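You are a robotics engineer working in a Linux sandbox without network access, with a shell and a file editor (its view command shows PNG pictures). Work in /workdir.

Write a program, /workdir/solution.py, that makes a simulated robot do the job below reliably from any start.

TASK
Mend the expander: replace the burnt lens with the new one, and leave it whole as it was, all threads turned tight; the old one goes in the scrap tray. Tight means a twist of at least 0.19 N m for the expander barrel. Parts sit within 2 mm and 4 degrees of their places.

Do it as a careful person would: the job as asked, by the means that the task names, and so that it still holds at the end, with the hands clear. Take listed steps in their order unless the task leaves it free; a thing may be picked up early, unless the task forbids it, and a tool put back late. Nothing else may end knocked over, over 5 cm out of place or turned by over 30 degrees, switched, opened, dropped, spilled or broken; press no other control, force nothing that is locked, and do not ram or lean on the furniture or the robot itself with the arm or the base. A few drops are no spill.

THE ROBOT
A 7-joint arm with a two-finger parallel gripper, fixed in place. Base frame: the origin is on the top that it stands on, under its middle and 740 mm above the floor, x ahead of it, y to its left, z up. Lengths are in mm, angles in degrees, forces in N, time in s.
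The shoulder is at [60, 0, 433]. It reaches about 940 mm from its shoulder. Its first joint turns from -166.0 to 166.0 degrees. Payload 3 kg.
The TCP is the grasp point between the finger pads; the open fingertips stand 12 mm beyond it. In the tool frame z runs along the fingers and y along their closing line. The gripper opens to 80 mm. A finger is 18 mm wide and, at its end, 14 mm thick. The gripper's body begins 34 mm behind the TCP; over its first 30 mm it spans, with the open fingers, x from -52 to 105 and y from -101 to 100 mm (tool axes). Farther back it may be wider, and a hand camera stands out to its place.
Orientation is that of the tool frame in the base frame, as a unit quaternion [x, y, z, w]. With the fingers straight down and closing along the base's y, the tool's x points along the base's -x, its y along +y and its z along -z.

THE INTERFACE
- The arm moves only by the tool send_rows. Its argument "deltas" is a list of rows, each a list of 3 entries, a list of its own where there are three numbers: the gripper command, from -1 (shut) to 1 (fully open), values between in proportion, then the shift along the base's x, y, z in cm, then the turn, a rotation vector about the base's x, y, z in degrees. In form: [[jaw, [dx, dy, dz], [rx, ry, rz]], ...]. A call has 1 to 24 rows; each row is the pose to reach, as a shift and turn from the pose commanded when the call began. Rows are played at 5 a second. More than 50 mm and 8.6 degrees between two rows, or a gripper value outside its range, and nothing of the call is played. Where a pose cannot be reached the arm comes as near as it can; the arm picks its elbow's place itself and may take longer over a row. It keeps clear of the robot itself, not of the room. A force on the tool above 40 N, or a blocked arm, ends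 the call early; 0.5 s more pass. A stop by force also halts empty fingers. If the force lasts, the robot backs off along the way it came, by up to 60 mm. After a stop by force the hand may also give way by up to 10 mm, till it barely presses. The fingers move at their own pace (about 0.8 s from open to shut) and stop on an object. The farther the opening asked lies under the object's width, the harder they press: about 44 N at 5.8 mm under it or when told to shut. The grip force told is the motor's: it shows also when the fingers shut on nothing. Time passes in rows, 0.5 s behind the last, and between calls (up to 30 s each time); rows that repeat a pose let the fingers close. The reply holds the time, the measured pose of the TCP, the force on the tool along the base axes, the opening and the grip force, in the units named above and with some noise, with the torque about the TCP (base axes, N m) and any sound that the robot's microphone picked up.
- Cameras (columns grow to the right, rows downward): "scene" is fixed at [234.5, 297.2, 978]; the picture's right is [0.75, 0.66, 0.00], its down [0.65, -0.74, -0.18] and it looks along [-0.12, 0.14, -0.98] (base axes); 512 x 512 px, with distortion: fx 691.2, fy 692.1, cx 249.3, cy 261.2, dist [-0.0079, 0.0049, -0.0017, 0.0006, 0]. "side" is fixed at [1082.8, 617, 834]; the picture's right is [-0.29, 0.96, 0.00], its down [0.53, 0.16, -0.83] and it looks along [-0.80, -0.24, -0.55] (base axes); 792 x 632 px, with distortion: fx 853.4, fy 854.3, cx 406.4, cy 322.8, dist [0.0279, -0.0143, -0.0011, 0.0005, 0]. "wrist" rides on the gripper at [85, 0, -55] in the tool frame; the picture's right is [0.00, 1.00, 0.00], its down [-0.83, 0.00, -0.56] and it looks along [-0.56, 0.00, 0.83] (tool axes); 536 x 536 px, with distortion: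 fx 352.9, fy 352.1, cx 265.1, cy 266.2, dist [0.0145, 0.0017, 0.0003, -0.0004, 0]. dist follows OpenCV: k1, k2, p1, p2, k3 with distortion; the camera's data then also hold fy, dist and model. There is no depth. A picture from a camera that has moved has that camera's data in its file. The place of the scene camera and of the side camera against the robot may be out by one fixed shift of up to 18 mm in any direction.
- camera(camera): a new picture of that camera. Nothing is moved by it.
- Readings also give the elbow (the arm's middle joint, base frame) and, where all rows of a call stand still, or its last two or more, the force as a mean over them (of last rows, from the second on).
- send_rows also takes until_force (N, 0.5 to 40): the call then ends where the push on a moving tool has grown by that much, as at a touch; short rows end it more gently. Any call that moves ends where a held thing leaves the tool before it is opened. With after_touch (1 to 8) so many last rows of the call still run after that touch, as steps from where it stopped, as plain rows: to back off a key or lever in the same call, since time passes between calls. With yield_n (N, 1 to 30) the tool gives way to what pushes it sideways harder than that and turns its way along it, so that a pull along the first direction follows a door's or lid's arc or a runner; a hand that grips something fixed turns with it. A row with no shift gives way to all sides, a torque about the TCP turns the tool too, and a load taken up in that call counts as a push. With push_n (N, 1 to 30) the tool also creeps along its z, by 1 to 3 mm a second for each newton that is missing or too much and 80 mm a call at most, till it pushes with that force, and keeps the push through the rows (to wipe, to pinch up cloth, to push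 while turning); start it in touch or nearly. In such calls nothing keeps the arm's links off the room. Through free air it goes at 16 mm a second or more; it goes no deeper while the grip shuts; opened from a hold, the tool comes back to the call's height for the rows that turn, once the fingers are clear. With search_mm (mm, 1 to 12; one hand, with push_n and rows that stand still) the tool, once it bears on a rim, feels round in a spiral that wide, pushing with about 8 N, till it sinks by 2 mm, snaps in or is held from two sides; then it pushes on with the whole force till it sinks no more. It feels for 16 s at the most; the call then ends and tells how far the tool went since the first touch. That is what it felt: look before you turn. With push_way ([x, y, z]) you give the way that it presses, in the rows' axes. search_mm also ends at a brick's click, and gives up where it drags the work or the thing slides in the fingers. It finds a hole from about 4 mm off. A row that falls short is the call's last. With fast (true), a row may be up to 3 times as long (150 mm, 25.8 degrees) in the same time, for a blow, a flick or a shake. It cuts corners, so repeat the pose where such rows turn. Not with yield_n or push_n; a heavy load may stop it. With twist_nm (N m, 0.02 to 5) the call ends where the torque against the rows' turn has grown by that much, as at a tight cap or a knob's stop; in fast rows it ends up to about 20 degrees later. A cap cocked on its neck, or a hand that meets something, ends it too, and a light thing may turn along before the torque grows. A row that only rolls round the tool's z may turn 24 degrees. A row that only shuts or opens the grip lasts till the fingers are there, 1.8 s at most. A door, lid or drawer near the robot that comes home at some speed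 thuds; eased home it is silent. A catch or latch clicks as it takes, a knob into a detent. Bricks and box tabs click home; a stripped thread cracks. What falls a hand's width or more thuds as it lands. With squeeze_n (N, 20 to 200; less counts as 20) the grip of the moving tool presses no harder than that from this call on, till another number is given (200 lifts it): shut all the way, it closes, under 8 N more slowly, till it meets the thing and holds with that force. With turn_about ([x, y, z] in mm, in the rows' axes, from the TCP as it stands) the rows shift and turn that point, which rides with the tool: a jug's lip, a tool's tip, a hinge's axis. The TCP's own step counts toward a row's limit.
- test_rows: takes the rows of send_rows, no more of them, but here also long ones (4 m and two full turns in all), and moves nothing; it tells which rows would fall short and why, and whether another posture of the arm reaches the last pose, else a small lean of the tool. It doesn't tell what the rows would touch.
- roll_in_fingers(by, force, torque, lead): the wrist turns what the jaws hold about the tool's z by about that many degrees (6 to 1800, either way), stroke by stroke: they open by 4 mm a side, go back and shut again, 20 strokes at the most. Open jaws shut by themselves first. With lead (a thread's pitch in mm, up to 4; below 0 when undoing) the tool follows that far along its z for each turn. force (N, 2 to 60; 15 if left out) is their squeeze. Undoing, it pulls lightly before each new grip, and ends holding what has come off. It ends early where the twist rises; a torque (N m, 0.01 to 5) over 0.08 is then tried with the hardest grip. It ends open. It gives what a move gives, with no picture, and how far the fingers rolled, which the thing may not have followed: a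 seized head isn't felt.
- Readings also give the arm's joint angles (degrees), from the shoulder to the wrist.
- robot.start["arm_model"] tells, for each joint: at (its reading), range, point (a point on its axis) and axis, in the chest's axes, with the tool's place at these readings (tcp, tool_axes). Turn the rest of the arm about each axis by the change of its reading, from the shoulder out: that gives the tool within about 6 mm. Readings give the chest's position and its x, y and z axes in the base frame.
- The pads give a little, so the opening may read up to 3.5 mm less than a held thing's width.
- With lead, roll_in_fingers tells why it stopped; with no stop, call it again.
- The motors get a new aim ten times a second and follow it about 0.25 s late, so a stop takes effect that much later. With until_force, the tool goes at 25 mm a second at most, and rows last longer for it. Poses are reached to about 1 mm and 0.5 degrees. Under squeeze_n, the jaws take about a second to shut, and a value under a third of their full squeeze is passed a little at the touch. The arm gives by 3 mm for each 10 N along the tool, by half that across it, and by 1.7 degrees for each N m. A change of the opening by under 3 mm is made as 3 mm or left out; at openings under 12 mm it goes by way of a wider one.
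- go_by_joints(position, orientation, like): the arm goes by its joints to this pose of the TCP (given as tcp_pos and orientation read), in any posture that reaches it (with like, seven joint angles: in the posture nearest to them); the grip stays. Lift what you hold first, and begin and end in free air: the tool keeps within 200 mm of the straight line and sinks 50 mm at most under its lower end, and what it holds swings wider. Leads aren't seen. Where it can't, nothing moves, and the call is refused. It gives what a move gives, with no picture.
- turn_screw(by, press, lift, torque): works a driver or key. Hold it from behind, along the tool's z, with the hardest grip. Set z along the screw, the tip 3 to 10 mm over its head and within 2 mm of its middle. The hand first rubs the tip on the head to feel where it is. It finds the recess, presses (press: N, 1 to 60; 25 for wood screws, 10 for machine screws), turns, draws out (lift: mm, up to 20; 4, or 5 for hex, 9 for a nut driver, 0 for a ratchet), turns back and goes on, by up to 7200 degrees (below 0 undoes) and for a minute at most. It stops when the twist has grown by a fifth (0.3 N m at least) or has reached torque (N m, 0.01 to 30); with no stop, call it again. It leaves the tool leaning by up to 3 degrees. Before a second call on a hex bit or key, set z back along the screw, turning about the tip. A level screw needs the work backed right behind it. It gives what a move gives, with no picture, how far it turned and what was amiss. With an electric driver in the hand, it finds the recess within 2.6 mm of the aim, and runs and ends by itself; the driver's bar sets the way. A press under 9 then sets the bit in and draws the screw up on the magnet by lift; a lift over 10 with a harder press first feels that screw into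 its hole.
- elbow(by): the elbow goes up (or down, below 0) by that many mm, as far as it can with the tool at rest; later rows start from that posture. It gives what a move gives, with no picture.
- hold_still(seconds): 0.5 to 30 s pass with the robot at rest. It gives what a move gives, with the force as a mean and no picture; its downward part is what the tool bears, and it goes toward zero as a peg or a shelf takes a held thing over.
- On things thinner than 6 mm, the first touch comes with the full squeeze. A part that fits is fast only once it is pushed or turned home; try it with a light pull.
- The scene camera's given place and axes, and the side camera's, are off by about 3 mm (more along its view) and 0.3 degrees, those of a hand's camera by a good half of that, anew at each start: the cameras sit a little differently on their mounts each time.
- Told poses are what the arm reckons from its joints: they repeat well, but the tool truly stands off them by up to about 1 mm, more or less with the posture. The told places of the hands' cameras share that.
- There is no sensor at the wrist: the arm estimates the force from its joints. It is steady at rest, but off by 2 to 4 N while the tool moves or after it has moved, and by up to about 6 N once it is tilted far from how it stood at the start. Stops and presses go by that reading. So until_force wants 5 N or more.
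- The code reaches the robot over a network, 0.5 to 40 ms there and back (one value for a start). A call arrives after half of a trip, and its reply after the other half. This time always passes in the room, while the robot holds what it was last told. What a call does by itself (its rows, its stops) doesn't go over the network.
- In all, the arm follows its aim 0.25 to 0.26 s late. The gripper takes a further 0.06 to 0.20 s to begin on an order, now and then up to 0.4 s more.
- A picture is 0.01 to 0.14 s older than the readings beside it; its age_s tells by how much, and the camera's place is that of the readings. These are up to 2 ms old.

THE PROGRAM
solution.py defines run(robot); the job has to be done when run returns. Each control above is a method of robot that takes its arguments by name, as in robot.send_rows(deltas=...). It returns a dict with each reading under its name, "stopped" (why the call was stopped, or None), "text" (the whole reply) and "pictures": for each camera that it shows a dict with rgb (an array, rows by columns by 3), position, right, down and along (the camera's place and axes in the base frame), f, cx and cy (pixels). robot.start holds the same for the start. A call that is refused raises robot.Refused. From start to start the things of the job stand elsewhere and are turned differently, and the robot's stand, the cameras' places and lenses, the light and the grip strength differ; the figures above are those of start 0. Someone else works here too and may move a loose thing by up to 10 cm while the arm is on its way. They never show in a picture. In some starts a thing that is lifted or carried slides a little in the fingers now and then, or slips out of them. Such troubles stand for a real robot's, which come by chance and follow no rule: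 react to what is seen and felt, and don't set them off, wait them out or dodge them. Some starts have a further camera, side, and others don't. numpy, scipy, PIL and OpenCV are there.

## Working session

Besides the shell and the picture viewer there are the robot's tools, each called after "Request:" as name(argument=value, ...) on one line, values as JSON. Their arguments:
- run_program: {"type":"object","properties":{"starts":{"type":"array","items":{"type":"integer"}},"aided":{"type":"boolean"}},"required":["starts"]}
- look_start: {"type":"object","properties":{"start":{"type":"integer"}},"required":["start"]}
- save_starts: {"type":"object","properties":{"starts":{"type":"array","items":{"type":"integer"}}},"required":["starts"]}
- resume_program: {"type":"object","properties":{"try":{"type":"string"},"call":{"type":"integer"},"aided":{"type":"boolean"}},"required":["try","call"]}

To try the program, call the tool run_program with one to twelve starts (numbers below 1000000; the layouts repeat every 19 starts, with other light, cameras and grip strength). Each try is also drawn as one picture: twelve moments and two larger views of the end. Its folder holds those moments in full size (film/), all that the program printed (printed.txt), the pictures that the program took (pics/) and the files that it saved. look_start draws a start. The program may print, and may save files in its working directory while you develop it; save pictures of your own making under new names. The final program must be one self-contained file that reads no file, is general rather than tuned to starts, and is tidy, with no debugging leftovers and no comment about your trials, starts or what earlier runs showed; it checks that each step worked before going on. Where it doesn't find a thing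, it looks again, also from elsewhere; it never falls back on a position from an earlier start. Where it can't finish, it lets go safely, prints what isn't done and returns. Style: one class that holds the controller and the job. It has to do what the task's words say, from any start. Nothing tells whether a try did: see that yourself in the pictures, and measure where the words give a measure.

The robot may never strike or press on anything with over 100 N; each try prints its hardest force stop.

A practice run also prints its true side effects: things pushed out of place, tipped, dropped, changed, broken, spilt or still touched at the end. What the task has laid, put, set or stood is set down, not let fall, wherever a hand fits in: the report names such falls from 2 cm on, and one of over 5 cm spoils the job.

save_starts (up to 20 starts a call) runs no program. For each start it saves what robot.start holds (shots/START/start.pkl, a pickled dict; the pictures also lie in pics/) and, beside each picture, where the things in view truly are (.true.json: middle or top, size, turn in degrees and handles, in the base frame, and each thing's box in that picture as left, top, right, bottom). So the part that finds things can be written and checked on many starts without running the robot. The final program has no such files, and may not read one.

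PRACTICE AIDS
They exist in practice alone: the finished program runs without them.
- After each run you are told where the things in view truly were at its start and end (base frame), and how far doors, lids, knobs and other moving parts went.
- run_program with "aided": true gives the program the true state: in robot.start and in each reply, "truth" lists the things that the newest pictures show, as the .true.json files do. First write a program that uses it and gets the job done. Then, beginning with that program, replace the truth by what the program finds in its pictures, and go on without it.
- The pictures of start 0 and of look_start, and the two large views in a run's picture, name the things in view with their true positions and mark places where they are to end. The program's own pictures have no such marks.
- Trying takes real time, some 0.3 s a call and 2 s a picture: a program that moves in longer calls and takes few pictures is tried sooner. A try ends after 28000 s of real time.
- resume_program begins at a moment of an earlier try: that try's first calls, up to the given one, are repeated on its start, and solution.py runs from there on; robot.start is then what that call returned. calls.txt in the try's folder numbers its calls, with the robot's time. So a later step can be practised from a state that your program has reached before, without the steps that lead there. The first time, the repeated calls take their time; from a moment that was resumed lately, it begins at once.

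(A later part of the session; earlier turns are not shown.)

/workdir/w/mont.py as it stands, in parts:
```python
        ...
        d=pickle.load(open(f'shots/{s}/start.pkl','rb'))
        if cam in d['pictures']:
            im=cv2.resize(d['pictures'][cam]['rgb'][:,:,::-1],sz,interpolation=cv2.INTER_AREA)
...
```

View /workdir/w/m_scene.png

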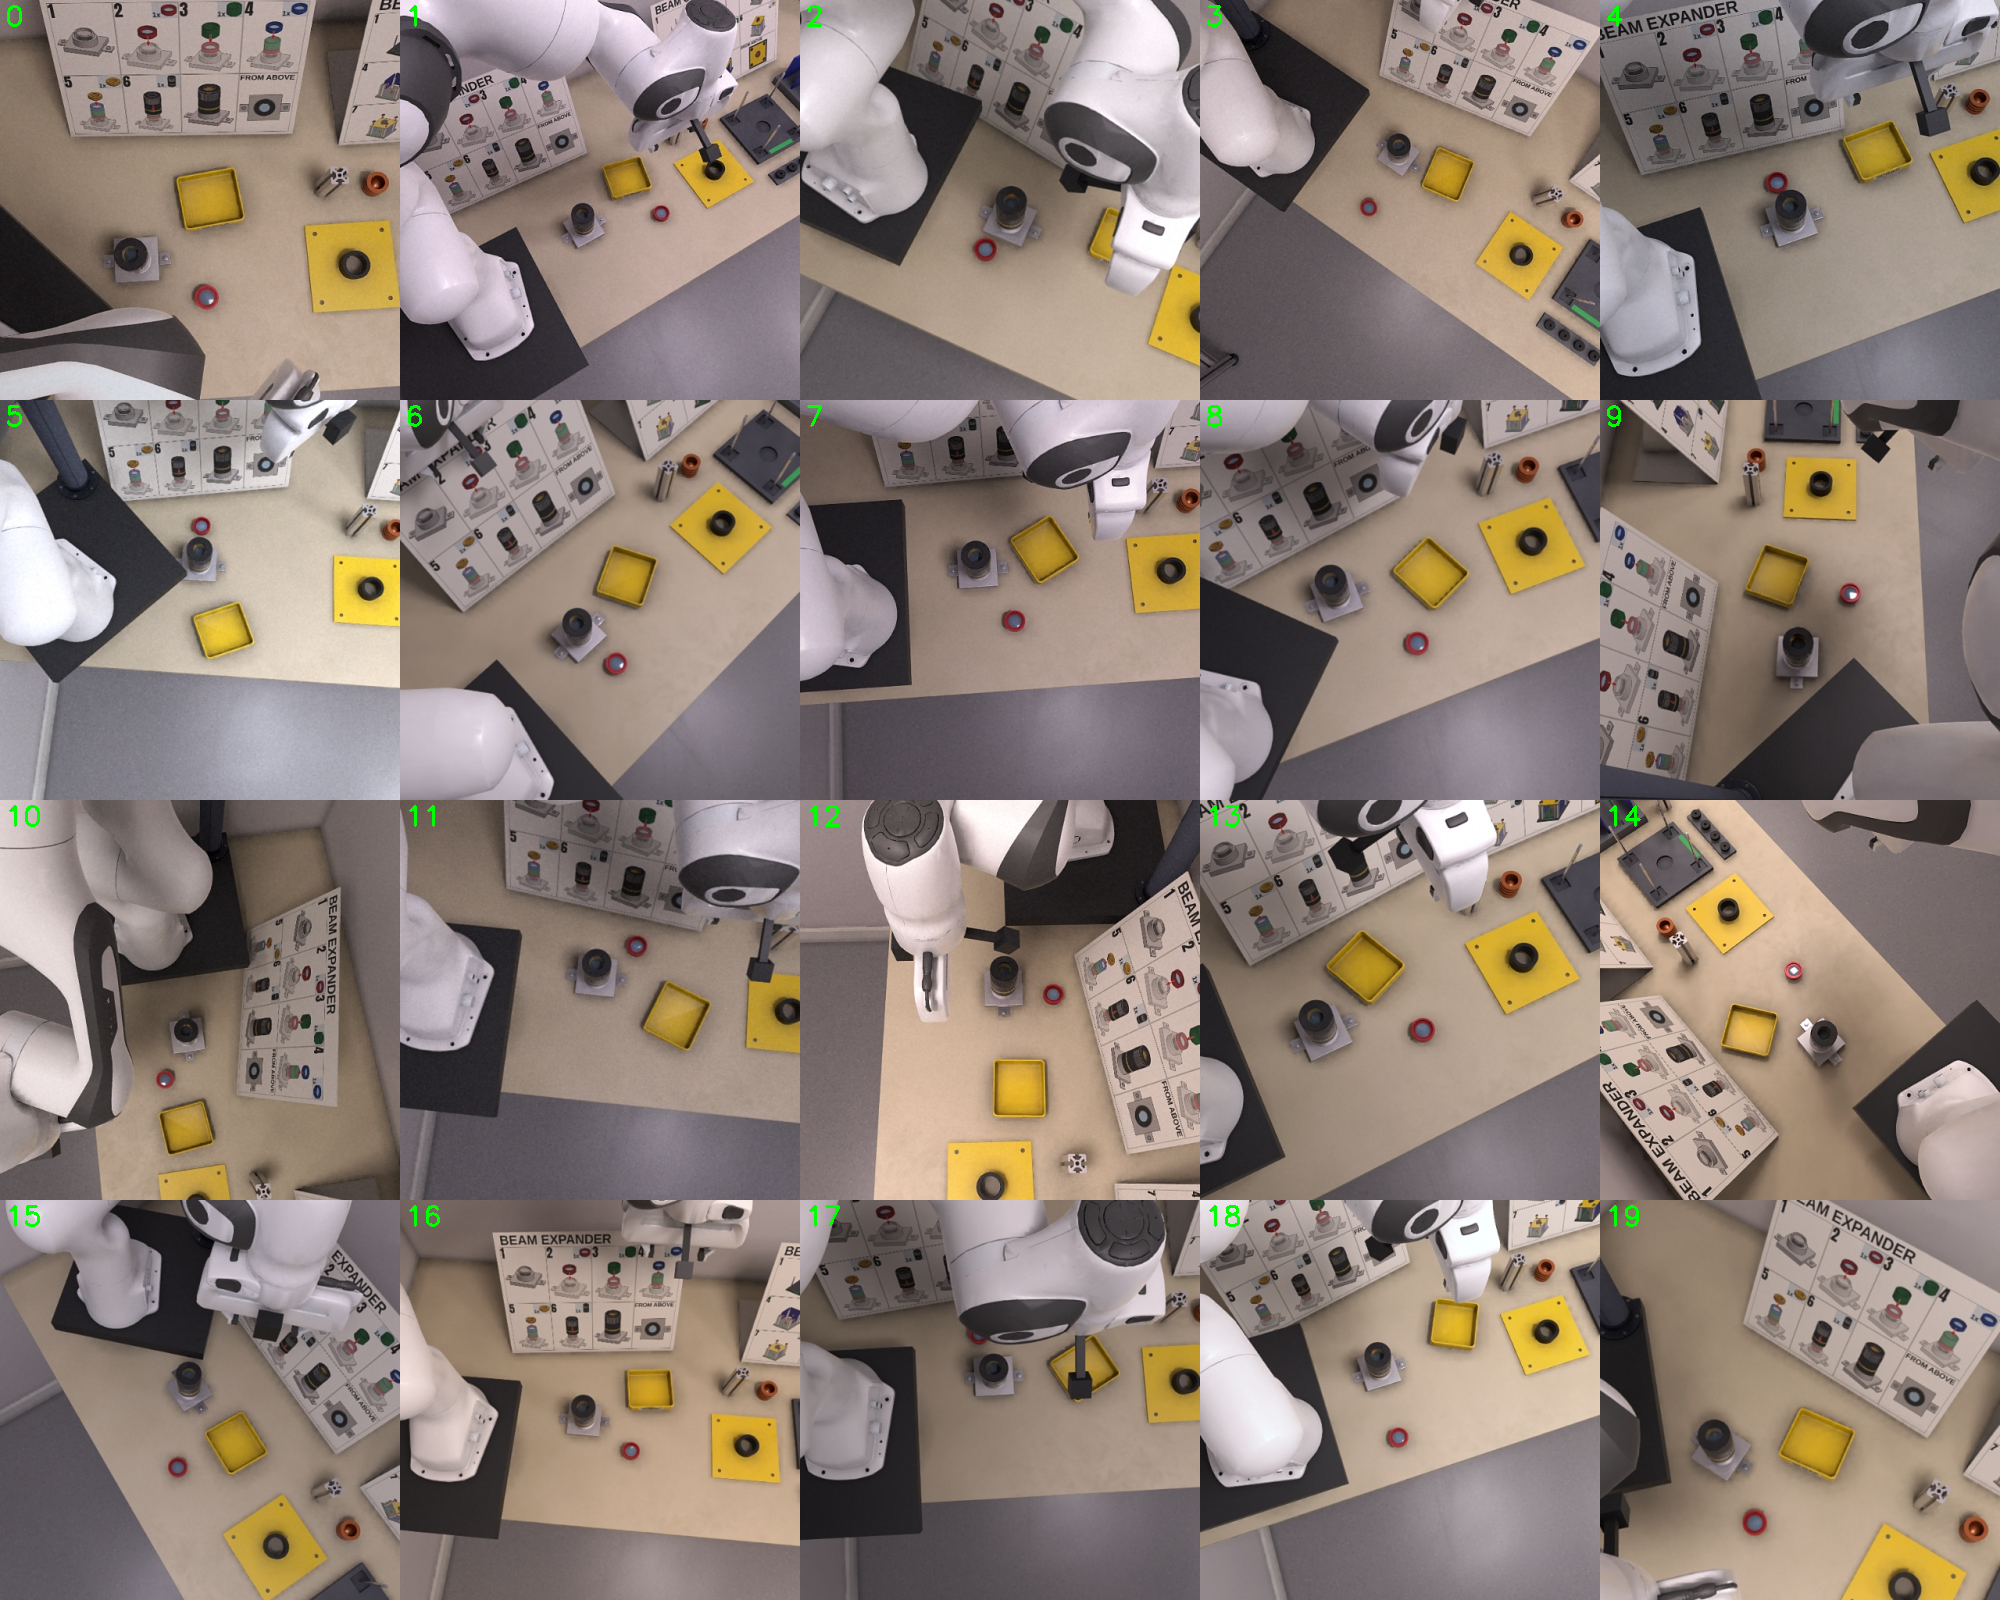

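View /workdir/w/m_side.png

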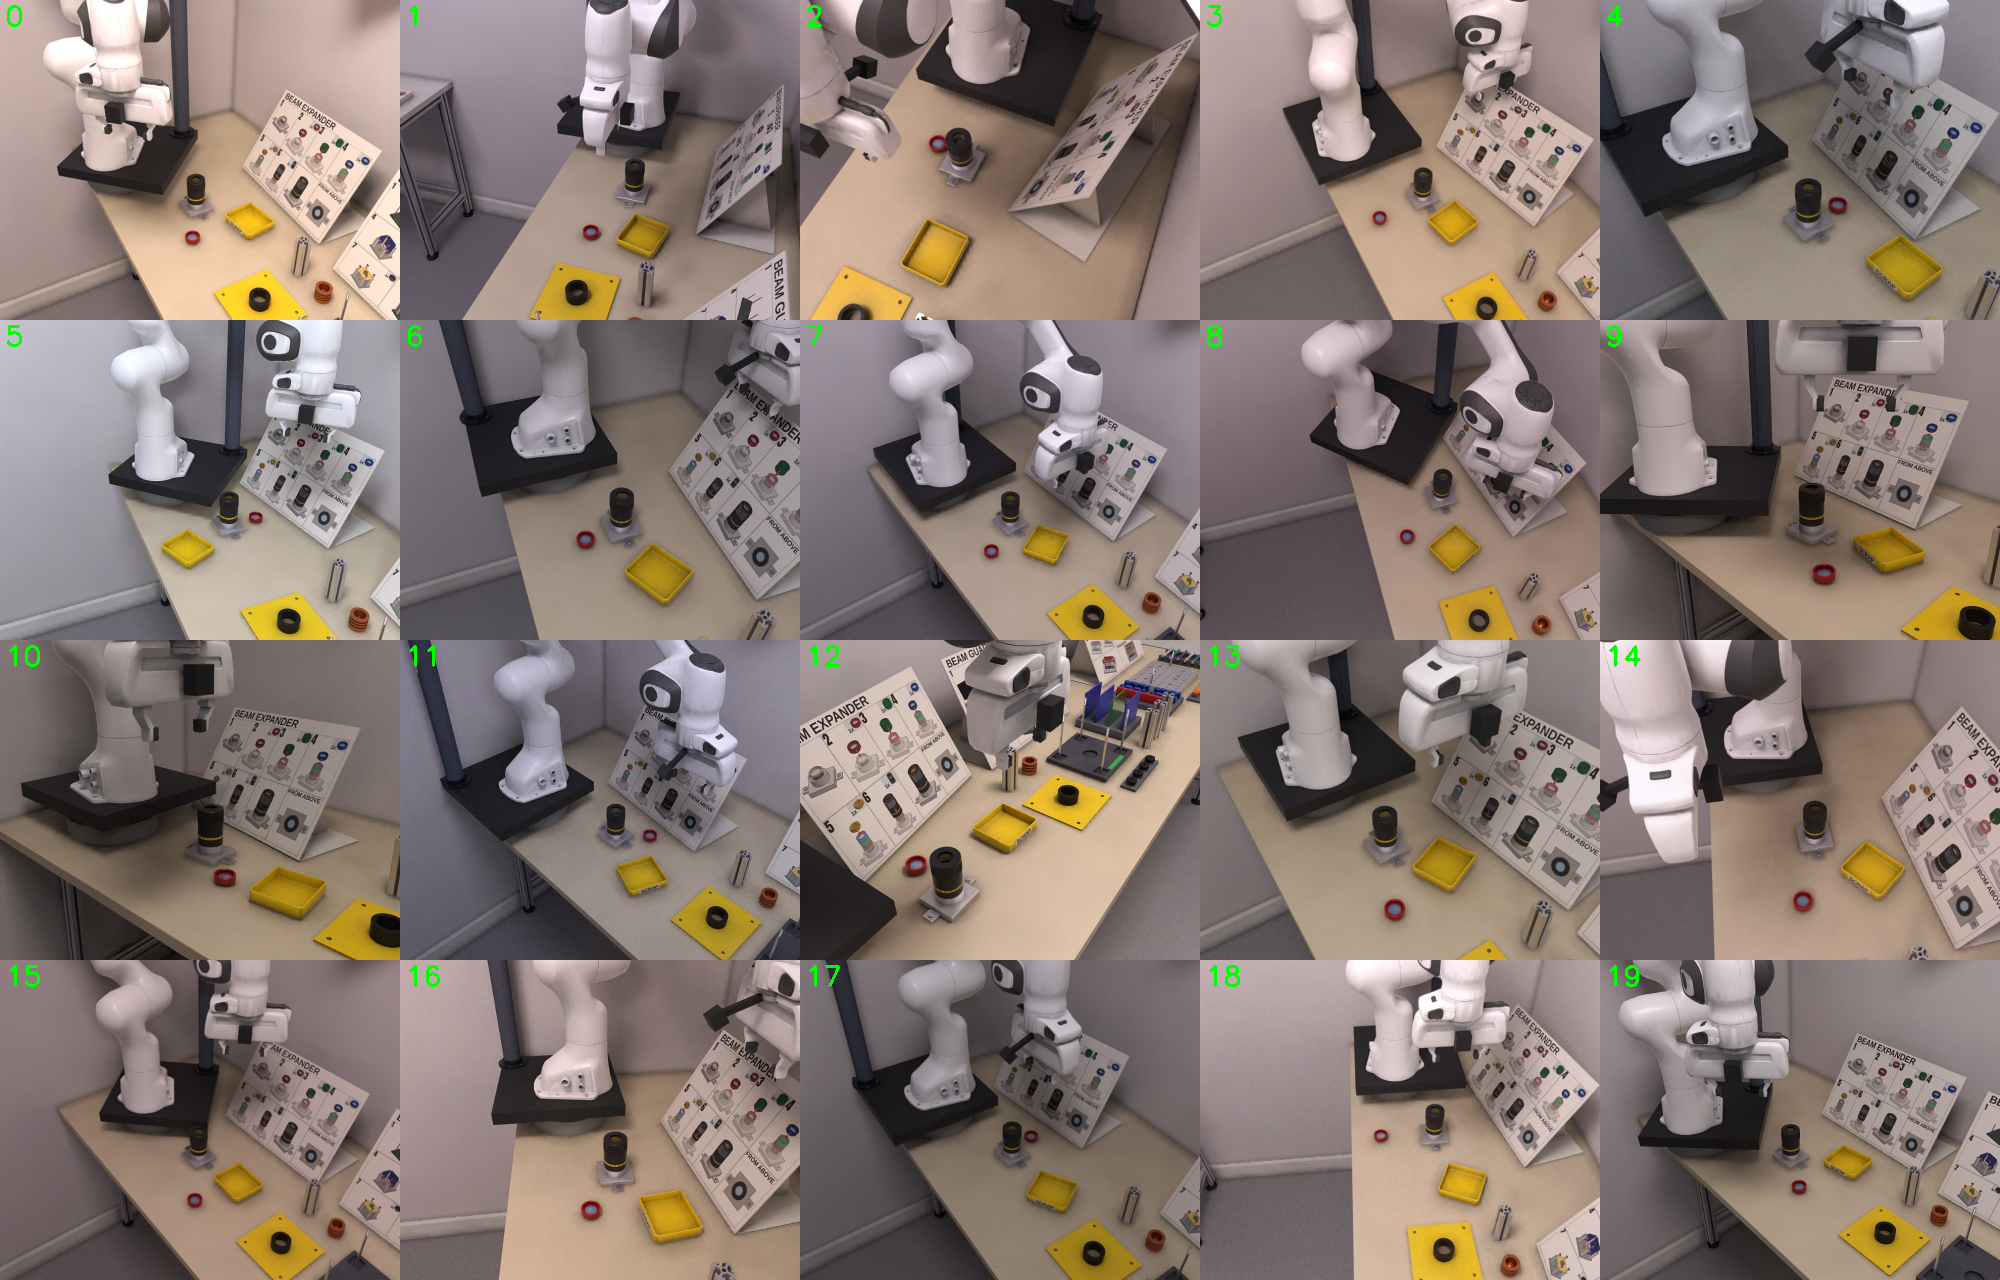

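```bash
cd /workdir; cat > w/tr.py <<'E'
import json,pickle,numpy as np
for s in range(20):
    seen={}
    for c in ('scene','side','wrist'):
        try: t=json.load(open(f'shots/{s}/pics/000_{c}.true.json'))
        except: continue
        for th in t['things']:
            e=seen.setdefault(th['name'],dict(th,cams=''))
            if 'box' in th: e['cams']+=c[:2]+' '
    print(s,' | '.join(f"{n}: {[int(x) for x in e.get('centre',e.get('top'))]} {[int(x) for x in e['size']]} y{e['yaw']:.0f} {e['cams']}" for n,e in seen.items() if n not in('output lens','pressure ring')), [ (n,e['centre'][2],e['size']) for n,e in seen.items() if n in('output lens','pressure ring')])
E
python3 w/tr.py
```

```text
0 new lens: [234, 335, 9] [42, 42, 18] y35 sc si wr  | expander barrel: [94, 302, 69] [54, 54, 77] y45 sc si  | exp scrap: [122, 473, 4] [104, 94] y52  [('output lens', 83.0, [42.0, 42.0, 18.0]), ('pressure ring', 95.0, [42.0, 42.0, 15.0])]
1 new lens: [30, -475, 9] [42, 42, 18] y64 sc si wr  | expander barrel: [97, -280, 69] [54, 54, 77] y-90 sc si wr  | exp scrap: [163, -451, 4] [104, 94] y-103  | scrap tray: [163, -451, 13] [110, 100, 25] y-103 sc si wr  | slotted post: [207, -635, 55] [30, 30, 110] y-92 sc si wr  | guard roof: [62, -670, 16] [158, 158, 31] y-90 sc si wr  | beam dump: [207, -725, 18] [40, 40, 36] y-90 sc si wr  [('output lens', 83.0, [42.0, 42.0, 18.0]), ('pressure ring', 95.0, [42.0, 42.0, 15.0])]
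2 new lens: [262, -25, 9] [42, 42, 18] y94 sc si  | expander barrel: [280, 47, 69] [54, 54, 77] y0 sc si  | exp scrap: [495, 92, 4] [104, 94] y-2  | scrap tray: [495, 92, 13] [110, 100, 25] y-2 sc si wr  | slotted post: [635, 157, 55] [30, 30, 110] y-2 sc si wr  | guard roof: [670, 12, 16] [158, 158, 31] y0 sc si wr  | beam dump: [725, 157, 18] [40, 40, 36] y0 wr  [('output lens', 83.0, [42.0, 42.0, 18.0]), ('pressure ring', 95.0, [42.0, 42.0, 15.0])]
3 new lens: [297, -6, 9] [42, 42, 18] y123 sc si  | expander barrel: [280, 147, 69] [54, 54, 77] y0 sc si wr  | exp scrap: [411, 175, 4] [104, 94] y-78  | expander leaflet: [303, 429, 133] [420, 193, 265] y12 sc si wr  | scrap tray: [411, 175, 13] [110, 100, 25] y-78 sc si wr  [('output lens', 83.0, [42.0, 42.0, 18.0]), ('pressure ring', 95.0, [42.0, 42.0, 15.0])]
4 new lens: [180, -280, 9] [42, 42, 18] y153 sc si wr  | expander barrel: [97, -280, 69] [54, 54, 77] y-90 sc si wr  | exp scrap: [175, -489, 4] [104, 94] y-88  | scrap tray: [175, -489, 13] [110, 100, 25] y-88 sc si wr  | slotted post: [207, -635, 55] [30, 30, 110] y-92 sc si wr  | expander leaflet: [364, -250, 133] [420, 193, 265] y-95 sc si wr  [('output lens', 83.0, [42.0, 42.0, 18.0]), ('pressure ring', 95.0, [42.0, 42.0, 15.0])]
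5 new lens: [64, 331, 9] [42, 42, 18] y-2 sc si wr  | expander barrel: [129, 267, 69] [54, 54, 77] y45 sc si wr  | exp scrap: [282, 204, 4] [104, 94] y-112  | slotted post: [303, 595, 55] [30, 30, 110] y43 sc si wr  | expander leaflet: [-78, 444, 133] [420, 193, 265] y54 sc si wr  | beam dump: [366, 659, 18] [40, 40, 36] y45 sc si wr  | guard roof: [430, 518, 16] [158, 158, 31] y45 sc si wr  | scrap tray: [282, 204, 13] [110, 100, 25] y-112 sc si wr  [('output lens', 83.0, [42.0, 42.0, 18.0]), ('pressure ring', 95.0, [42.0, 42.0, 15.0])]
6 new lens: [4, -293, 9] [42, 42, 18] y114 sc si  | expander barrel: [97, -280, 69] [54, 54, 77] y-90 sc si  | exp scrap: [118, -437, 4] [104, 94] y117  | expander leaflet: [384, -355, 133] [420, 193, 265] y-93 sc si wr  | scrap tray: [118, -437, 13] [110, 100, 25] y117 sc si  [('output lens', 83.0, [42.0, 42.0, 18.0]), ('pressure ring', 95.0, [42.0, 42.0, 15.0])]
7 new lens: [347, -17, 9] [42, 42, 18] y150 sc si wr  | expander barrel: [280, 97, 69] [54, 54, 77] y0 sc si  | exp scrap: [419, 124, 4] [104, 94] y118  | scrap tray: [419, 124, 13] [110, 100, 25] y118 sc si wr  | slotted post: [635, 207, 55] [30, 30, 110] y-2 sc si wr  | expander leaflet: [304, 388, 133] [420, 193, 265] y1 sc si wr  | guard roof: [670, 62, 16] [158, 158, 31] y0 sc si wr  | beam dump: [725, 207, 18] [40, 40, 36] y0 sc si wr  [('output lens', 83.0, [42.0, 42.0, 18.0]), ('pressure ring', 95.0, [42.0, 42.0, 15.0])]
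8 new lens: [270, 280, 9] [42, 42, 18] y39 sc si wr  | expander barrel: [94, 302, 69] [54, 54, 77] y45 sc si wr  | exp scrap: [240, 414, 4] [104, 94] y160  | slotted post: [267, 631, 55] [30, 30, 110] y43 sc si wr  | scrap tray: [240, 414, 13] [110, 100, 25] y160 sc si wr  | expander leaflet: [-78, 431, 133] [420, 193, 265] y55 sc si wr  | guard roof: [394, 553, 16] [158, 158, 31] y45 sc si wr  | beam dump: [331, 694, 18] [40, 40, 36] y45 sc si wr  [('output lens', 83.0, [42.0, 42.0, 18.0]), ('pressure ring', 95.0, [42.0, 42.0, 15.0])]
9 new lens: [261, 327, 9] [42, 42, 18] y105 sc si wr  | expander barrel: [94, 302, 69] [54, 54, 77] y45 sc si  | exp scrap: [178, 454, 4] [104, 94] y27  | guard roof: [394, 553, 16] [158, 158, 31] y45 sc si wr  | scrap tray: [178, 454, 13] [110, 100, 25] y27 sc si  | slotted post: [267, 631, 55] [30, 30, 110] y43 sc si  | knurled nut: [569, 586, 15] [25, 25, 14] y45 sc wr  [('output lens', 83.0, [42.0, 42.0, 18.0]), ('pressure ring', 95.0, [42.0, 42.0, 15.0])]
10 new lens: [378, -21, 9] [42, 42, 18] y133 sc si wr  | expander barrel: [280, 47, 69] [54, 54, 77] y0 sc si  | exp scrap: [496, 13, 4] [104, 94] y-84  | scrap tray: [496, 13, 13] [110, 100, 25] y-84 sc si wr  | guard roof: [670, 12, 16] [158, 158, 31] y0 sc si wr  [('output lens', 83.0, [42.0, 42.0, 18.0]), ('pressure ring', 95.0, [42.0, 42.0, 15.0])]
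11 new lens: [168, -356, 9] [42, 42, 18] y-170 sc si wr  | expander barrel: [97, -280, 69] [54, 54, 77] y-90 sc si wr  | exp scrap: [30, -448, 4] [104, 94] y-21  | slotted post: [207, -635, 55] [30, 30, 110] y-92 sc si wr  | scrap tray: [30, -448, 13] [110, 100, 25] y-21 sc si wr  | guard roof: [62, -670, 16] [158, 158, 31] y-90 sc si wr  | expander leaflet: [337, -291, 133] [420, 193, 265] y-97 sc si wr  | beam dump: [207, -725, 18] [40, 40, 36] y-90 si wr  [('output lens', 83.0, [42.0, 42.0, 18.0]), ('pressure ring', 95.0, [42.0, 42.0, 15.0])]
12 new lens: [49, 349, 9] [42, 42, 18] y-9 sc si  | expander barrel: [153, 330, 69] [54, 54, 77] y90 sc si wr  | exp scrap: [129, 543, 4] [104, 94] y88  | scrap tray: [129, 543, 13] [110, 100, 25] y88 sc si wr  | slotted post: [43, 685, 55] [30, 30, 110] y88 sc si  | guard roof: [188, 720, 16] [158, 158, 31] y90 sc si wr  | expander leaflet: [-131, 447, 133] [420, 193, 265] y99 sc si  [('output lens', 83.0, [42.0, 42.0, 18.0]), ('pressure ring', 95.0, [42.0, 42.0, 15.0])]
13 new lens: [441, -29, 9] [42, 42, 18] y178 sc si wr  | expander barrel: [280, 47, 69] [54, 54, 77] y0 sc si  | exp scrap: [401, 124, 4] [104, 94] y-67  | slotted post: [635, 157, 55] [30, 30, 110] y-2 sc si wr  | scrap tray: [401, 124, 13] [110, 100, 25] y-67 sc si wr  | expander leaflet: [409, 341, 133] [420, 193, 265] y6 sc si wr  | guard roof: [670, 12, 16] [158, 158, 31] y0 sc si wr  | beam dump: [725, 157, 18] [40, 40, 36] y0 sc si wr  [('output lens', 83.0, [42.0, 42.0, 18.0]), ('pressure ring', 95.0, [42.0, 42.0, 15.0])]
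14 new lens: [38, -449, 9] [42, 42, 18] y152 sc si wr  | expander barrel: [97, -280, 69] [54, 54, 77] y-90 sc si wr  | exp scrap: [206, -402, 4] [104, 94] y-53  | guard roof: [62, -670, 16] [158, 158, 31] y-90 sc si wr  [('output lens', 83.0, [42.0, 42.0, 18.0]), ('pressure ring', 95.0, [42.0, 42.0, 15.0])]
15 new lens: [384, 212, 9] [42, 42, 18] y-87 sc si wr  | expander barrel: [200, 196, 69] [54, 54, 77] y45 sc si wr  | exp scrap: [305, 326, 4] [104, 94] y-137  | expander leaflet: [61, 472, 133] [420, 193, 265] y44 sc si wr  | scrap tray: [305, 326, 13] [110, 100, 25] y-137 sc si wr  | slotted post: [373, 525, 55] [30, 30, 110] y43 sc si wr  [('output lens', 83.0, [42.0, 42.0, 18.0]), ('pressure ring', 95.0, [42.0, 42.0, 15.0])]
16 new lens: [27, -398, 9] [42, 42, 18] y-161 sc si  | expander barrel: [97, -280, 69] [54, 54, 77] y-90 sc si  | exp scrap: [188, -436, 4] [104, 94] y-84  | expander leaflet: [381, -274, 133] [420, 193, 265] y-84 sc si wr  | scrap tray: [188, -436, 13] [110, 100, 25] y-84 sc si wr  | slotted post: [207, -635, 55] [30, 30, 110] y-92 sc si wr  [('output lens', 83.0, [42.0, 42.0, 18.0]), ('pressure ring', 95.0, [42.0, 42.0, 15.0])]
17 new lens: [186, -254, 9] [42, 42, 18] y31 sc si wr  | expander barrel: [97, -280, 69] [54, 54, 77] y-90 sc si wr  | exp scrap: [101, -466, 4] [104, 94] y-60  | scrap tray: [101, -466, 13] [110, 100, 25] y-60 sc si wr  | slotted post: [207, -635, 55] [30, 30, 110] y-92 sc si wr  | expander leaflet: [355, -159, 133] [420, 193, 265] y-83 sc si wr  [('output lens', 83.0, [42.0, 42.0, 18.0]), ('pressure ring', 95.0, [42.0, 42.0, 15.0])]
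18 new lens: [273, -64, 9] [42, 42, 18] y-81 sc si wr  | expander barrel: [280, 97, 69] [54, 54, 77] y0 sc si wr  | exp scrap: [478, 146, 4] [104, 94] y-116  | scrap tray: [478, 146, 13] [110, 100, 25] y-116 sc si wr  | slotted post: [635, 207, 55] [30, 30, 110] y-2 sc si wr  | expander leaflet: [209, 384, 133] [420, 193, 265] y12 sc si wr  [('output lens', 83.0, [42.0, 42.0, 18.0]), ('pressure ring', 95.0, [42.0, 42.0, 15.0])]
19 new lens: [234, 335, 9] [42, 42, 18] y35 sc si wr  | expander barrel: [94, 302, 69] [54, 54, 77] y45 sc si  | exp scrap: [122, 473, 4] [104, 94] y52  [('output lens', 83.0, [42.0, 42.0, 18.0]), ('pressure ring', 95.0, [42.0, 42.0, 15.0])]
```

```bash
cd /workdir; cat > w/lib.py <<'E'
import pickle,json,cv2,numpy as np
def load(s): return pickle.load(open(f'/workdir/shots/{s}/start.pkl','rb'))
def truth(s):
    seen={}
    for c in ('scene','side','wrist'):
        try: t=json.load(open(f'/workdir/shots/{s}/pics/000_{c}.true.json'))
        except: continue
        for th in t['things']: seen.setdefault(th['name'],th)
    return seen
def proj(p,X):
    X=np.asarray(X,float); d=X-np.asarray(p['position'])
    z=d@np.asarray(p['along']); x=d@np.asarray(p['right'])/z; y=d@np.asarray(p['down'])/z
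    k1,k2,p1,p2,k3=p.get('dist',[0]*5); r2=x*x+y*y; g=1+k1*r2+k2*r2**2+k3*r2**3
    xd=x*g+2*p1*x*y+p2*(r2+2*x*x); yd=y*g+p1*(r2+2*y*y)+2*p2*x*y
    return np.stack([p['f']*xd+p['cx'],p.get('fy',p['f'])*yd+p['cy']],-1)
def ortho(p,z,x0,x1,y0,y1,res=1.0):
    xs=np.arange(x0,x1,res); ys=np.arange(y1,y0,-res)
    X,Y=np.meshgrid(xs,ys); uv=proj(p,np.stack([X,Y,np.full_like(X,z)],-1)).astype(np.float32)
    return cv2.remap(p['rgb'],uv[...,0],uv[...,1],cv2.INTER_LINEAR)
E
cat > w/plate.py <<'E'
from lib import *
ims=[]
for s in (3,5,10,15,1,14):
    p=load(s)['pictures']['scene']
    im=ortho(p,100,-300,300,-300,300)[:,:,::-1].copy()
    im=np.clip(255*(im/255.)**0.5,0,255).astype(np.uint8)
    for k in range(0,600,50):
        cv2.line(im,(k,0),(k,599),(0,255,0) if k==300 else (0,120,0),1); cv2.line(im,(0,k),(599,k),(0,255,0) if k==300 else (0,120,0),1)
    cv2.putText(im,str(s),(5,25),0,0.9,(0,0,255),2)
    ims.append(im)
cv2.imwrite('/workdir/w/a.png',np.vstack([np.hstack(ims[:3]),np.hstack(ims[3:])]))
E
cd w; python3 plate.py
```

```text
(no output)
```

View /workdir/w/a.png

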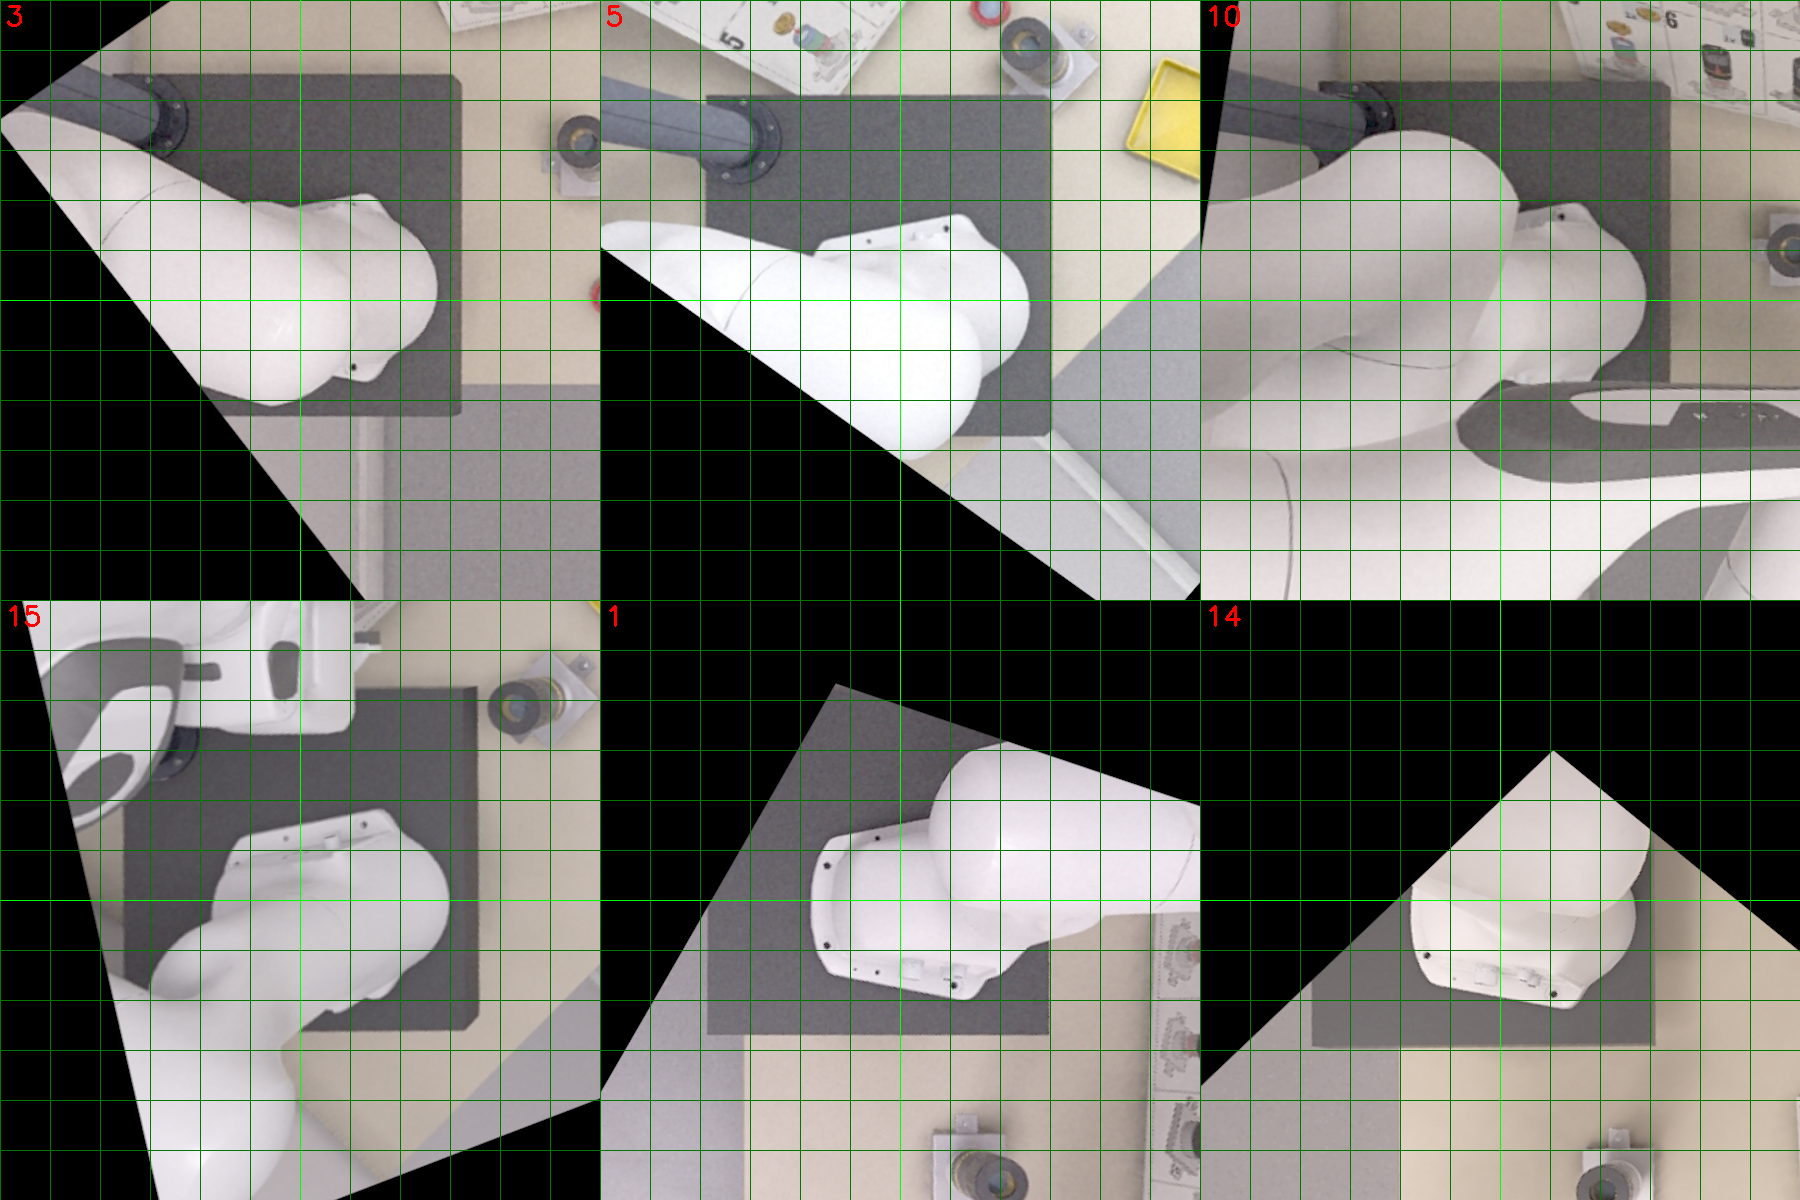

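```bash
cd /workdir; cat > w/base.py <<'E'
import numpy as np, cv2, pickle
from scipy.spatial.transform import Rotation as Rot
np.set_printoptions(precision=2,suppress=True,linewidth=160)
def pose_R(yaw,lean=0.0):
    # yaw: direction of tool x in the base frame
    return Rot.from_euler('z',yaw,degrees=True)*Rot.from_euler('x',180,degrees=True)*Rot.from_euler('y',lean,degrees=True)
class X:
    def __init__(s,robot):
        s.r=robot; s.last=robot.start; s.jaw=s.last['width']/40-1; s.truth={}; s.n=0; s.log=[]; s.note(robot.start,'start')
    def note(s,rep,tag=''):
        if 'tcp_pos' in rep: s.last=rep
        for t in rep.get('truth',[]) or []: s.truth[t['name']]=t
        if 'tcp_pos' in rep:
            m=s.R().as_matrix()
            print(tag,'t',rep['time_s'],'p',rep['tcp_pos'],'yaw %.1f'%s.yaw(),'z',m[:,2].round(3).tolist(),'F',rep.get('contact_force'),'T',rep.get('wrist_torque'),'w',rep.get('width'),rep.get('finger_force'),'q',rep.get('joint angles'),'stop',rep['stopped'],list(rep.get('pictures',{})))
        extra=[l for l in rep['text'].split('\n') if l.split(':')[0] not in ('time_s','tcp_pos','orientation','contact_force','wrist_torque','width','finger_force','joint angles','elbow','chest position','chest axes')]
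        if extra: print('    ',extra)
        return rep
    def p(s): return np.array(s.last['tcp_pos'],float)
    def R(s): return Rot.from_quat(s.last['orientation'])
    def yaw(s):
        m=s.R().as_matrix(); return np.degrees(np.arctan2(m[0,1],-m[1,1]))
    def rows(s,pos,turn=0,step=40,n=None,rv=None):
        d=np.array(pos,float)-s.p()
        rv=np.array([0,0,turn],float) if rv is None else rv
        n=n or max(1,int(np.ceil(max(np.linalg.norm(d)/step,np.linalg.norm(rv)/8.4))))
        return [[s.jaw,list(d*k/n/10),list(rv*k/n)] for k in range(1,n+1)]
    def go(s,pos,turn=0,step=40,tag='go',**kw):
        rows=s.rows(pos,turn,step)
        if len(rows)>24:
            s.go((np.array(pos)+s.p())/2,turn/2,step,tag,**kw); return s.go(pos,turn/2,step,tag,**kw)
        return s.note(s.r.send_rows(deltas=rows,**kw),tag)
    def test(s,pos,turn=0):
        rep=s.r.test_rows(deltas=s.rows(pos,turn,n=8)); print('test',pos,turn,rep['text'])
    def grip(s,w,**kw):
        s.jaw=float(np.clip(w/40-1,-1,1)); return s.note(s.r.send_rows(deltas=[[s.jaw,[0,0,0],[0,0,0]]]*2,**kw),'grip')
    def pic(s,cam='wrist'):
        rep=s.r.camera(camera=cam); s.note(rep,'pic'); s.log.append(rep); pickle.dump(s.log,open('log.pkl','wb')); return rep
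    def show(s):
        for k,t in s.truth.items():
            if 'lens' in k or 'ring' in k or 'barrel' in k or 'spacer' in k or 'base' in k or 'mount' in k: print('     ',k,t.get('centre'),t.get('size'),t.get('yaw'),t.get('tilt'),t.get('foot_top_z'))
E
cat w/base.py > solution.py; cat >> solution.py <<'E'
def run(robot):
    x=X(robot); x.show()
    c=np.array(x.truth['expander barrel']['centre'])
    print(x.yaw())
    for z in (300,200,150,90,45):
        for t in (0,90,-90,180,-180):
            x.test([c[0],c[1],z],t)
    x.go([c[0]+40,c[1],260]); x.pic()
    x.go([c[0],c[1],200]); x.pic()
    x.go([c[0],c[1],150]); x.pic();x.pic('side');x.pic('scene')
    x.show()
E
```

```text
(no output)
```

Request:
run_program(starts=[2], aided=true)

```text
start 2: the program ran to its end; ended at 7 s after 33 calls; force stops 0; side effects: none; picture: runs/002_start2/film.png
truly, at the start (base frame, mm): new lens middle [262.0, -25.0, 9.0], turned 94.0 degrees; output lens middle [280.0, 47.0, 83.0], turned 0.0 degrees; pressure ring middle [280.0, 47.0, 95.0], turned 0.0 degrees; expander barrel middle [280.0, 47.0, 69.0], turned 0.0 degrees; exp scrap top [495.0, 92.0, 4.0], turned -2.0 degrees; scrap tray middle [495.0, 92.0, 13.0], turned -2.0 degrees; slotted post middle [635.0, 157.0, 55.0], turned -2.0 degrees; guard roof middle [670.0, 12.0, 16.0], turned 0.0 degrees; beam dump middle [725.0, 157.0, 18.0], turned 0.0 degrees
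truly, at the end (base frame, mm): new lens middle [262.0, -25.0, 9.0], turned 94.0 degrees; output lens middle [280.0, 47.0, 83.0], turned 0.0 degrees; pressure ring middle [280.0, 47.0, 95.0], turned 0.0 degrees; expander barrel middle [280.0, 47.0, 69.0], turned 0.0 degrees; exp scrap top [495.0, 92.0, 4.0], turned -2.0 degrees; scrap tray middle [495.0, 92.0, 13.0], turned -2.0 degrees; expander leaflet middle [165.0, 327.0, 133.0], turned -12.0 degrees; slotted post middle [635.0, 157.0, 55.0], turned -2.0 degrees; guard roof middle [670.0, 12.0, 16.0], turned 0.0 degrees
reaches the last pose)
test [np.float64(280.0), np.float64(47.0), 150] -180 would fall short: row 8 (row 8: joint 4, 7 at its end (1 is at the shoulder); short by 28.0 mm and 18.0 degrees; another posture of the arm reaches the last pose)
test [np.float64(280.0), np.float64(47.0), 90] 0 every row is in reach
test [np.float64(280.0), np.float64(47.0), 90] 90 every row is in reach
test [np.float64(280.0), np.float64(47.0), 90] -90 every row is in reach
test [np.float64(280.0), np.float64(47.0), 90] 180 would fall short: row 8 (row 8: the arm would meet the robot's body; short by 6.0 mm and 3.0 degrees; another posture of the arm reaches the last pose)
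test [np.float64(280.0), np.float64(47.0), 90] -180 every row is in reach
test [np.float64(280.0), np.float64(47.0), 45] 0 every row is in reach
test [np.float64(280.0), np.float64(47.0), 45] 90 every row is in reach
test [np.float64(280.0), np.float64(47.0), 45] -90 every row is in reach
test [np.float64(280.0), np.float64(47.0), 45] 180 every row is in reach
test [np.float64(280.0), np.float64(47.0), 45] -180 every row is in reach
go t 4.7 p [319.4, 46.9, 260.3] yaw 179.8 z [0.002, -0.002, -1.0] F [0.3, -1.1, -2.3] T [0.22, 0.12, 0.0] w 80.0 0.1 q [-42.3, -70.1, 74.2, 173.6, 72.0, 71.9, -35.6] stop None []
     ["joints allow a turn about the tool's z of: [160.0, 0.0]"]
     ['taken']
go t 5.8 p [313.1, 47.2, 247.7] yaw 179.9 z [0.0, 0.0, -1.0] F [0.8, 0.2, -0.5] T [0.02, 0.13, 0.06] w 80.0 0.1 q [-46.1, -98.6, 86.3, 173.8, 87.2, 99.0, -39.7] stop None []
     ['out of reach, approached as far as the arm can: row 1 (row 1: joint 2, 4 at its end (1 is at the shoulder); short by 22.0 mm and 0.0 degrees)', "joints allow a turn about the tool's z of: [150.0, -170.0]"]
     ['taken']
go t 6.6 p [312.7, 48.1, 245.4] yaw 179.8 z [-0.002, 0.0, -1.0] F [0.4, 0.1, -0.3] T [0.05, 0.13, 0.08] w 80.0 0.1 q [-45.7, -98.4, 86.8, 173.9, 87.7, 98.7, -39.4] stop None []
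     ['out of reach, approached as far as the arm can: row 1 (row 1: joint 2, 4 at its end (1 is at the shoulder); short by 33.0 mm and 0.0 degrees)', "joints allow a turn about the tool's z of: [150.0, -170.0]"]
     ['taken']
     ['taken']
     ['taken']
      new lens [262.0, -25.0, 9.0] [42.0, 42.0, 18.0] 94.0 0 [0.0, 18.0]
      output lens [280.0, 47.0, 83.0] [42.0, 42.0, 18.0] 0.0 0 [74.0, 92.0]
      pressure ring [280.0, 47.0, 95.0] [42.0, 42.0, 15.0] 0.0 0 [87.0, 102.0]
      expander barrel [280.0, 47.0, 69.0] [54.0, 54.0, 77.0] 0.0 0 [30.0, 108.0]
```

```bash
cd /workdir; ls runs/002_start2 runs/002_start2/*/; sed 's/np.float64//g' runs/002_start2/printed.txt | cut -c1-260 | head -32; cat runs/002_start2/calls.txt | tail -8
```

```text
runs/002_start2:
calls.txt
film
film.png
log.pkl
pics
printed.txt
solution.py

runs/002_start2/film/:
00_0s.png
01_0s.png
02_6s.png
03_6s.png
04_6s.png
05_6s.png
06_7s.png
07_7s.png
08_7s.png
09_7s.png
10_7s.png
11_7s.png

runs/002_start2/pics/:
000_scene.json
000_scene.png
000_side.json
000_side.png
000_wrist.json
000_wrist.png
027_wrist.json
027_wrist.png
030_wrist.json
030_wrist.png
032_wrist.json
032_wrist.png
033_side.json
033_side.png
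034_scene.json
034_scene.png
start t 0.0 p [473.0, -19.8, 330.4] yaw 179.9 z [-0.002, 0.0, -1.0] F [0.0, 0.0, 0.0] T [0.0, 0.0, 0.0] w 80.0 0.0 q [-2.0, -14.3, -0.8, 150.9, -0.3, 43.5, -2.4] stop None ['scene', 'wrist', 'side']
      new lens [262.0, -25.0, 9.0] [42.0, 42.0, 18.0] 94.0 0 [0.0, 18.0]
      output lens [280.0, 47.0, 83.0] [42.0, 42.0, 18.0] 0.0 0 [74.0, 92.0]
      pressure ring [280.0, 47.0, 95.0] [42.0, 42.0, 15.0] 0.0 0 [87.0, 102.0]
      expander barrel [280.0, 47.0, 69.0] [54.0, 54.0, 77.0] 0.0 0 [30.0, 108.0]
179.88540859376224
test [(280.0), (47.0), 300] 0 would fall short: row 8 (row 8: joint 2, 4 at its end (1 is at the shoulder); short by 19.0 mm and 0.0 degrees; no clear posture reaches the last pose from here; it does with the tool turned by [-11.0, 11.0, 0.0] degrees about the
test [(280.0), (47.0), 300] 90 would fall short: row 7, 8 (row 7: the arm would meet the robot's body; short by 7.0 mm and 3.0 degrees; no clear posture reaches the last pose from here; it does with the tool turned by [0.0, -15.0, 0.0] degrees about the base a
test [(280.0), (47.0), 300] -90 would fall short: row 8 (row 8: joint 2, 4 at its end (1 is at the shoulder); short by 20.0 mm and 9.0 degrees; no clear posture reaches the last pose from here; it does with the tool turned by [0.0, 15.0, 0.0] degrees about the
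test [(280.0), (47.0), 300] 180 would fall short: row 7, 8 (row 7: the arm would meet the robot's body; short by 8.0 mm and 7.0 degrees; no clear posture reaches the last pose from here; it does with the tool turned by [11.0, -11.0, 0.0] degrees about the base
test [(280.0), (47.0), 300] -180 would fall short: row 8 (row 8: joint 2, 4, 7 at its end (1 is at the shoulder); short by 23.0 mm and 19.0 degrees; no clear posture reaches the last pose from here; it does with the tool turned by [11.0, -11.0, 0.0] degrees ab
test [(280.0), (47.0), 200] 0 would fall short: row 7, 8 (row 7: joint 4 at its end (1 is at the shoulder); short by 17.0 mm and 0.0 degrees; another posture of the arm reaches the last pose)
test [(280.0), (47.0), 200] 90 would fall short: row 7, 8 (row 7: joint 4 at its end (1 is at the shoulder); short by 15.0 mm and 5.0 degrees; another posture of the arm reaches the last pose)
test [(280.0), (47.0), 200] -90 would fall short: row 7, 8 (row 7: joint 4 at its end (1 is at the shoulder); short by 15.0 mm and 5.0 degrees; another posture of the arm reaches the last pose)
test [(280.0), (47.0), 200] 180 would fall short: row 7, 8 (row 7: joint 4 at its end (1 is at the shoulder); short by 16.0 mm and 11.0 degrees; another posture of the arm reaches the last pose)
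test [(280.0), (47.0), 200] -180 would fall short: row 7, 8 (row 7: joint 4 at its end (1 is at the shoulder); short by 16.0 mm and 11.0 degrees; another posture of the arm reaches the last pose)
test [(280.0), (47.0), 150] 0 would fall short: row 8 (row 8: joint 4 at its end (1 is at the shoulder); short by 27.0 mm and 0.0 degrees; another posture of the arm reaches the last pose)
test [(280.0), (47.0), 150] 90 would fall short: row 8 (row 8: joint 4 at its end (1 is at the shoulder); short by 27.0 mm and 9.0 degrees; another posture of the arm reaches the last pose)
test [(280.0), (47.0), 150] -90 would fall short: row 8 (row 8: joint 4 at its end (1 is at the shoulder); short by 27.0 mm and 9.0 degrees; another posture of the arm reaches the last pose)
test [(280.0), (47.0), 150] 180 would fall short: row 8 (row 8: joint 4, 7 at its end (1 is at the shoulder); short by 28.0 mm and 18.0 degrees; another posture of the arm reaches the last pose)
test [(280.0), (47.0), 150] -180 would fall short: row 8 (row 8: joint 4, 7 at its end (1 is at the shoulder); short by 28.0 mm and 18.0 degrees; another posture of the arm reaches the last pose)
test [(280.0), (47.0), 90] 0 every row is in reach
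test [(280.0), (47.0), 90] 90 every row is in reach
test [(280.0), (47.0), 90] -90 every row is in reach
test [(280.0), (47.0), 90] 180 would fall short: row 8 (row 8: the arm would meet the robot's body; short by 6.0 mm and 3.0 degrees; another posture of the arm reaches the last pose)
test [(280.0), (47.0), 90] -180 every row is in reach
test [(280.0), (47.0), 45] 0 every row is in reach
test [(280.0), (47.0), 45] 90 every row is in reach
test [(280.0), (47.0), 45] -90 every row is in reach
test [(280.0), (47.0), 45] 180 every row is in reach
test [(280.0), (47.0), 45] -180 every row is in reach
go t 4.7 p [319.4, 46.9, 260.3] yaw 179.8 z [0.002, -0.002, -1.0] F [0.3, -1.1, -2.3] T [0.22, 0.12, 0.0] w 80.0 0.1 q [-42.3, -70.1, 74.2, 173.6, 72.0, 71.9, -35.6] stop None []
26 4.7 s send_rows
27 4.7 s camera
28 5.8 s send_rows
29 5.9 s camera
30 6.6 s send_rows
31 6.7 s camera
32 6.7 s camera
33 6.8 s camera
```

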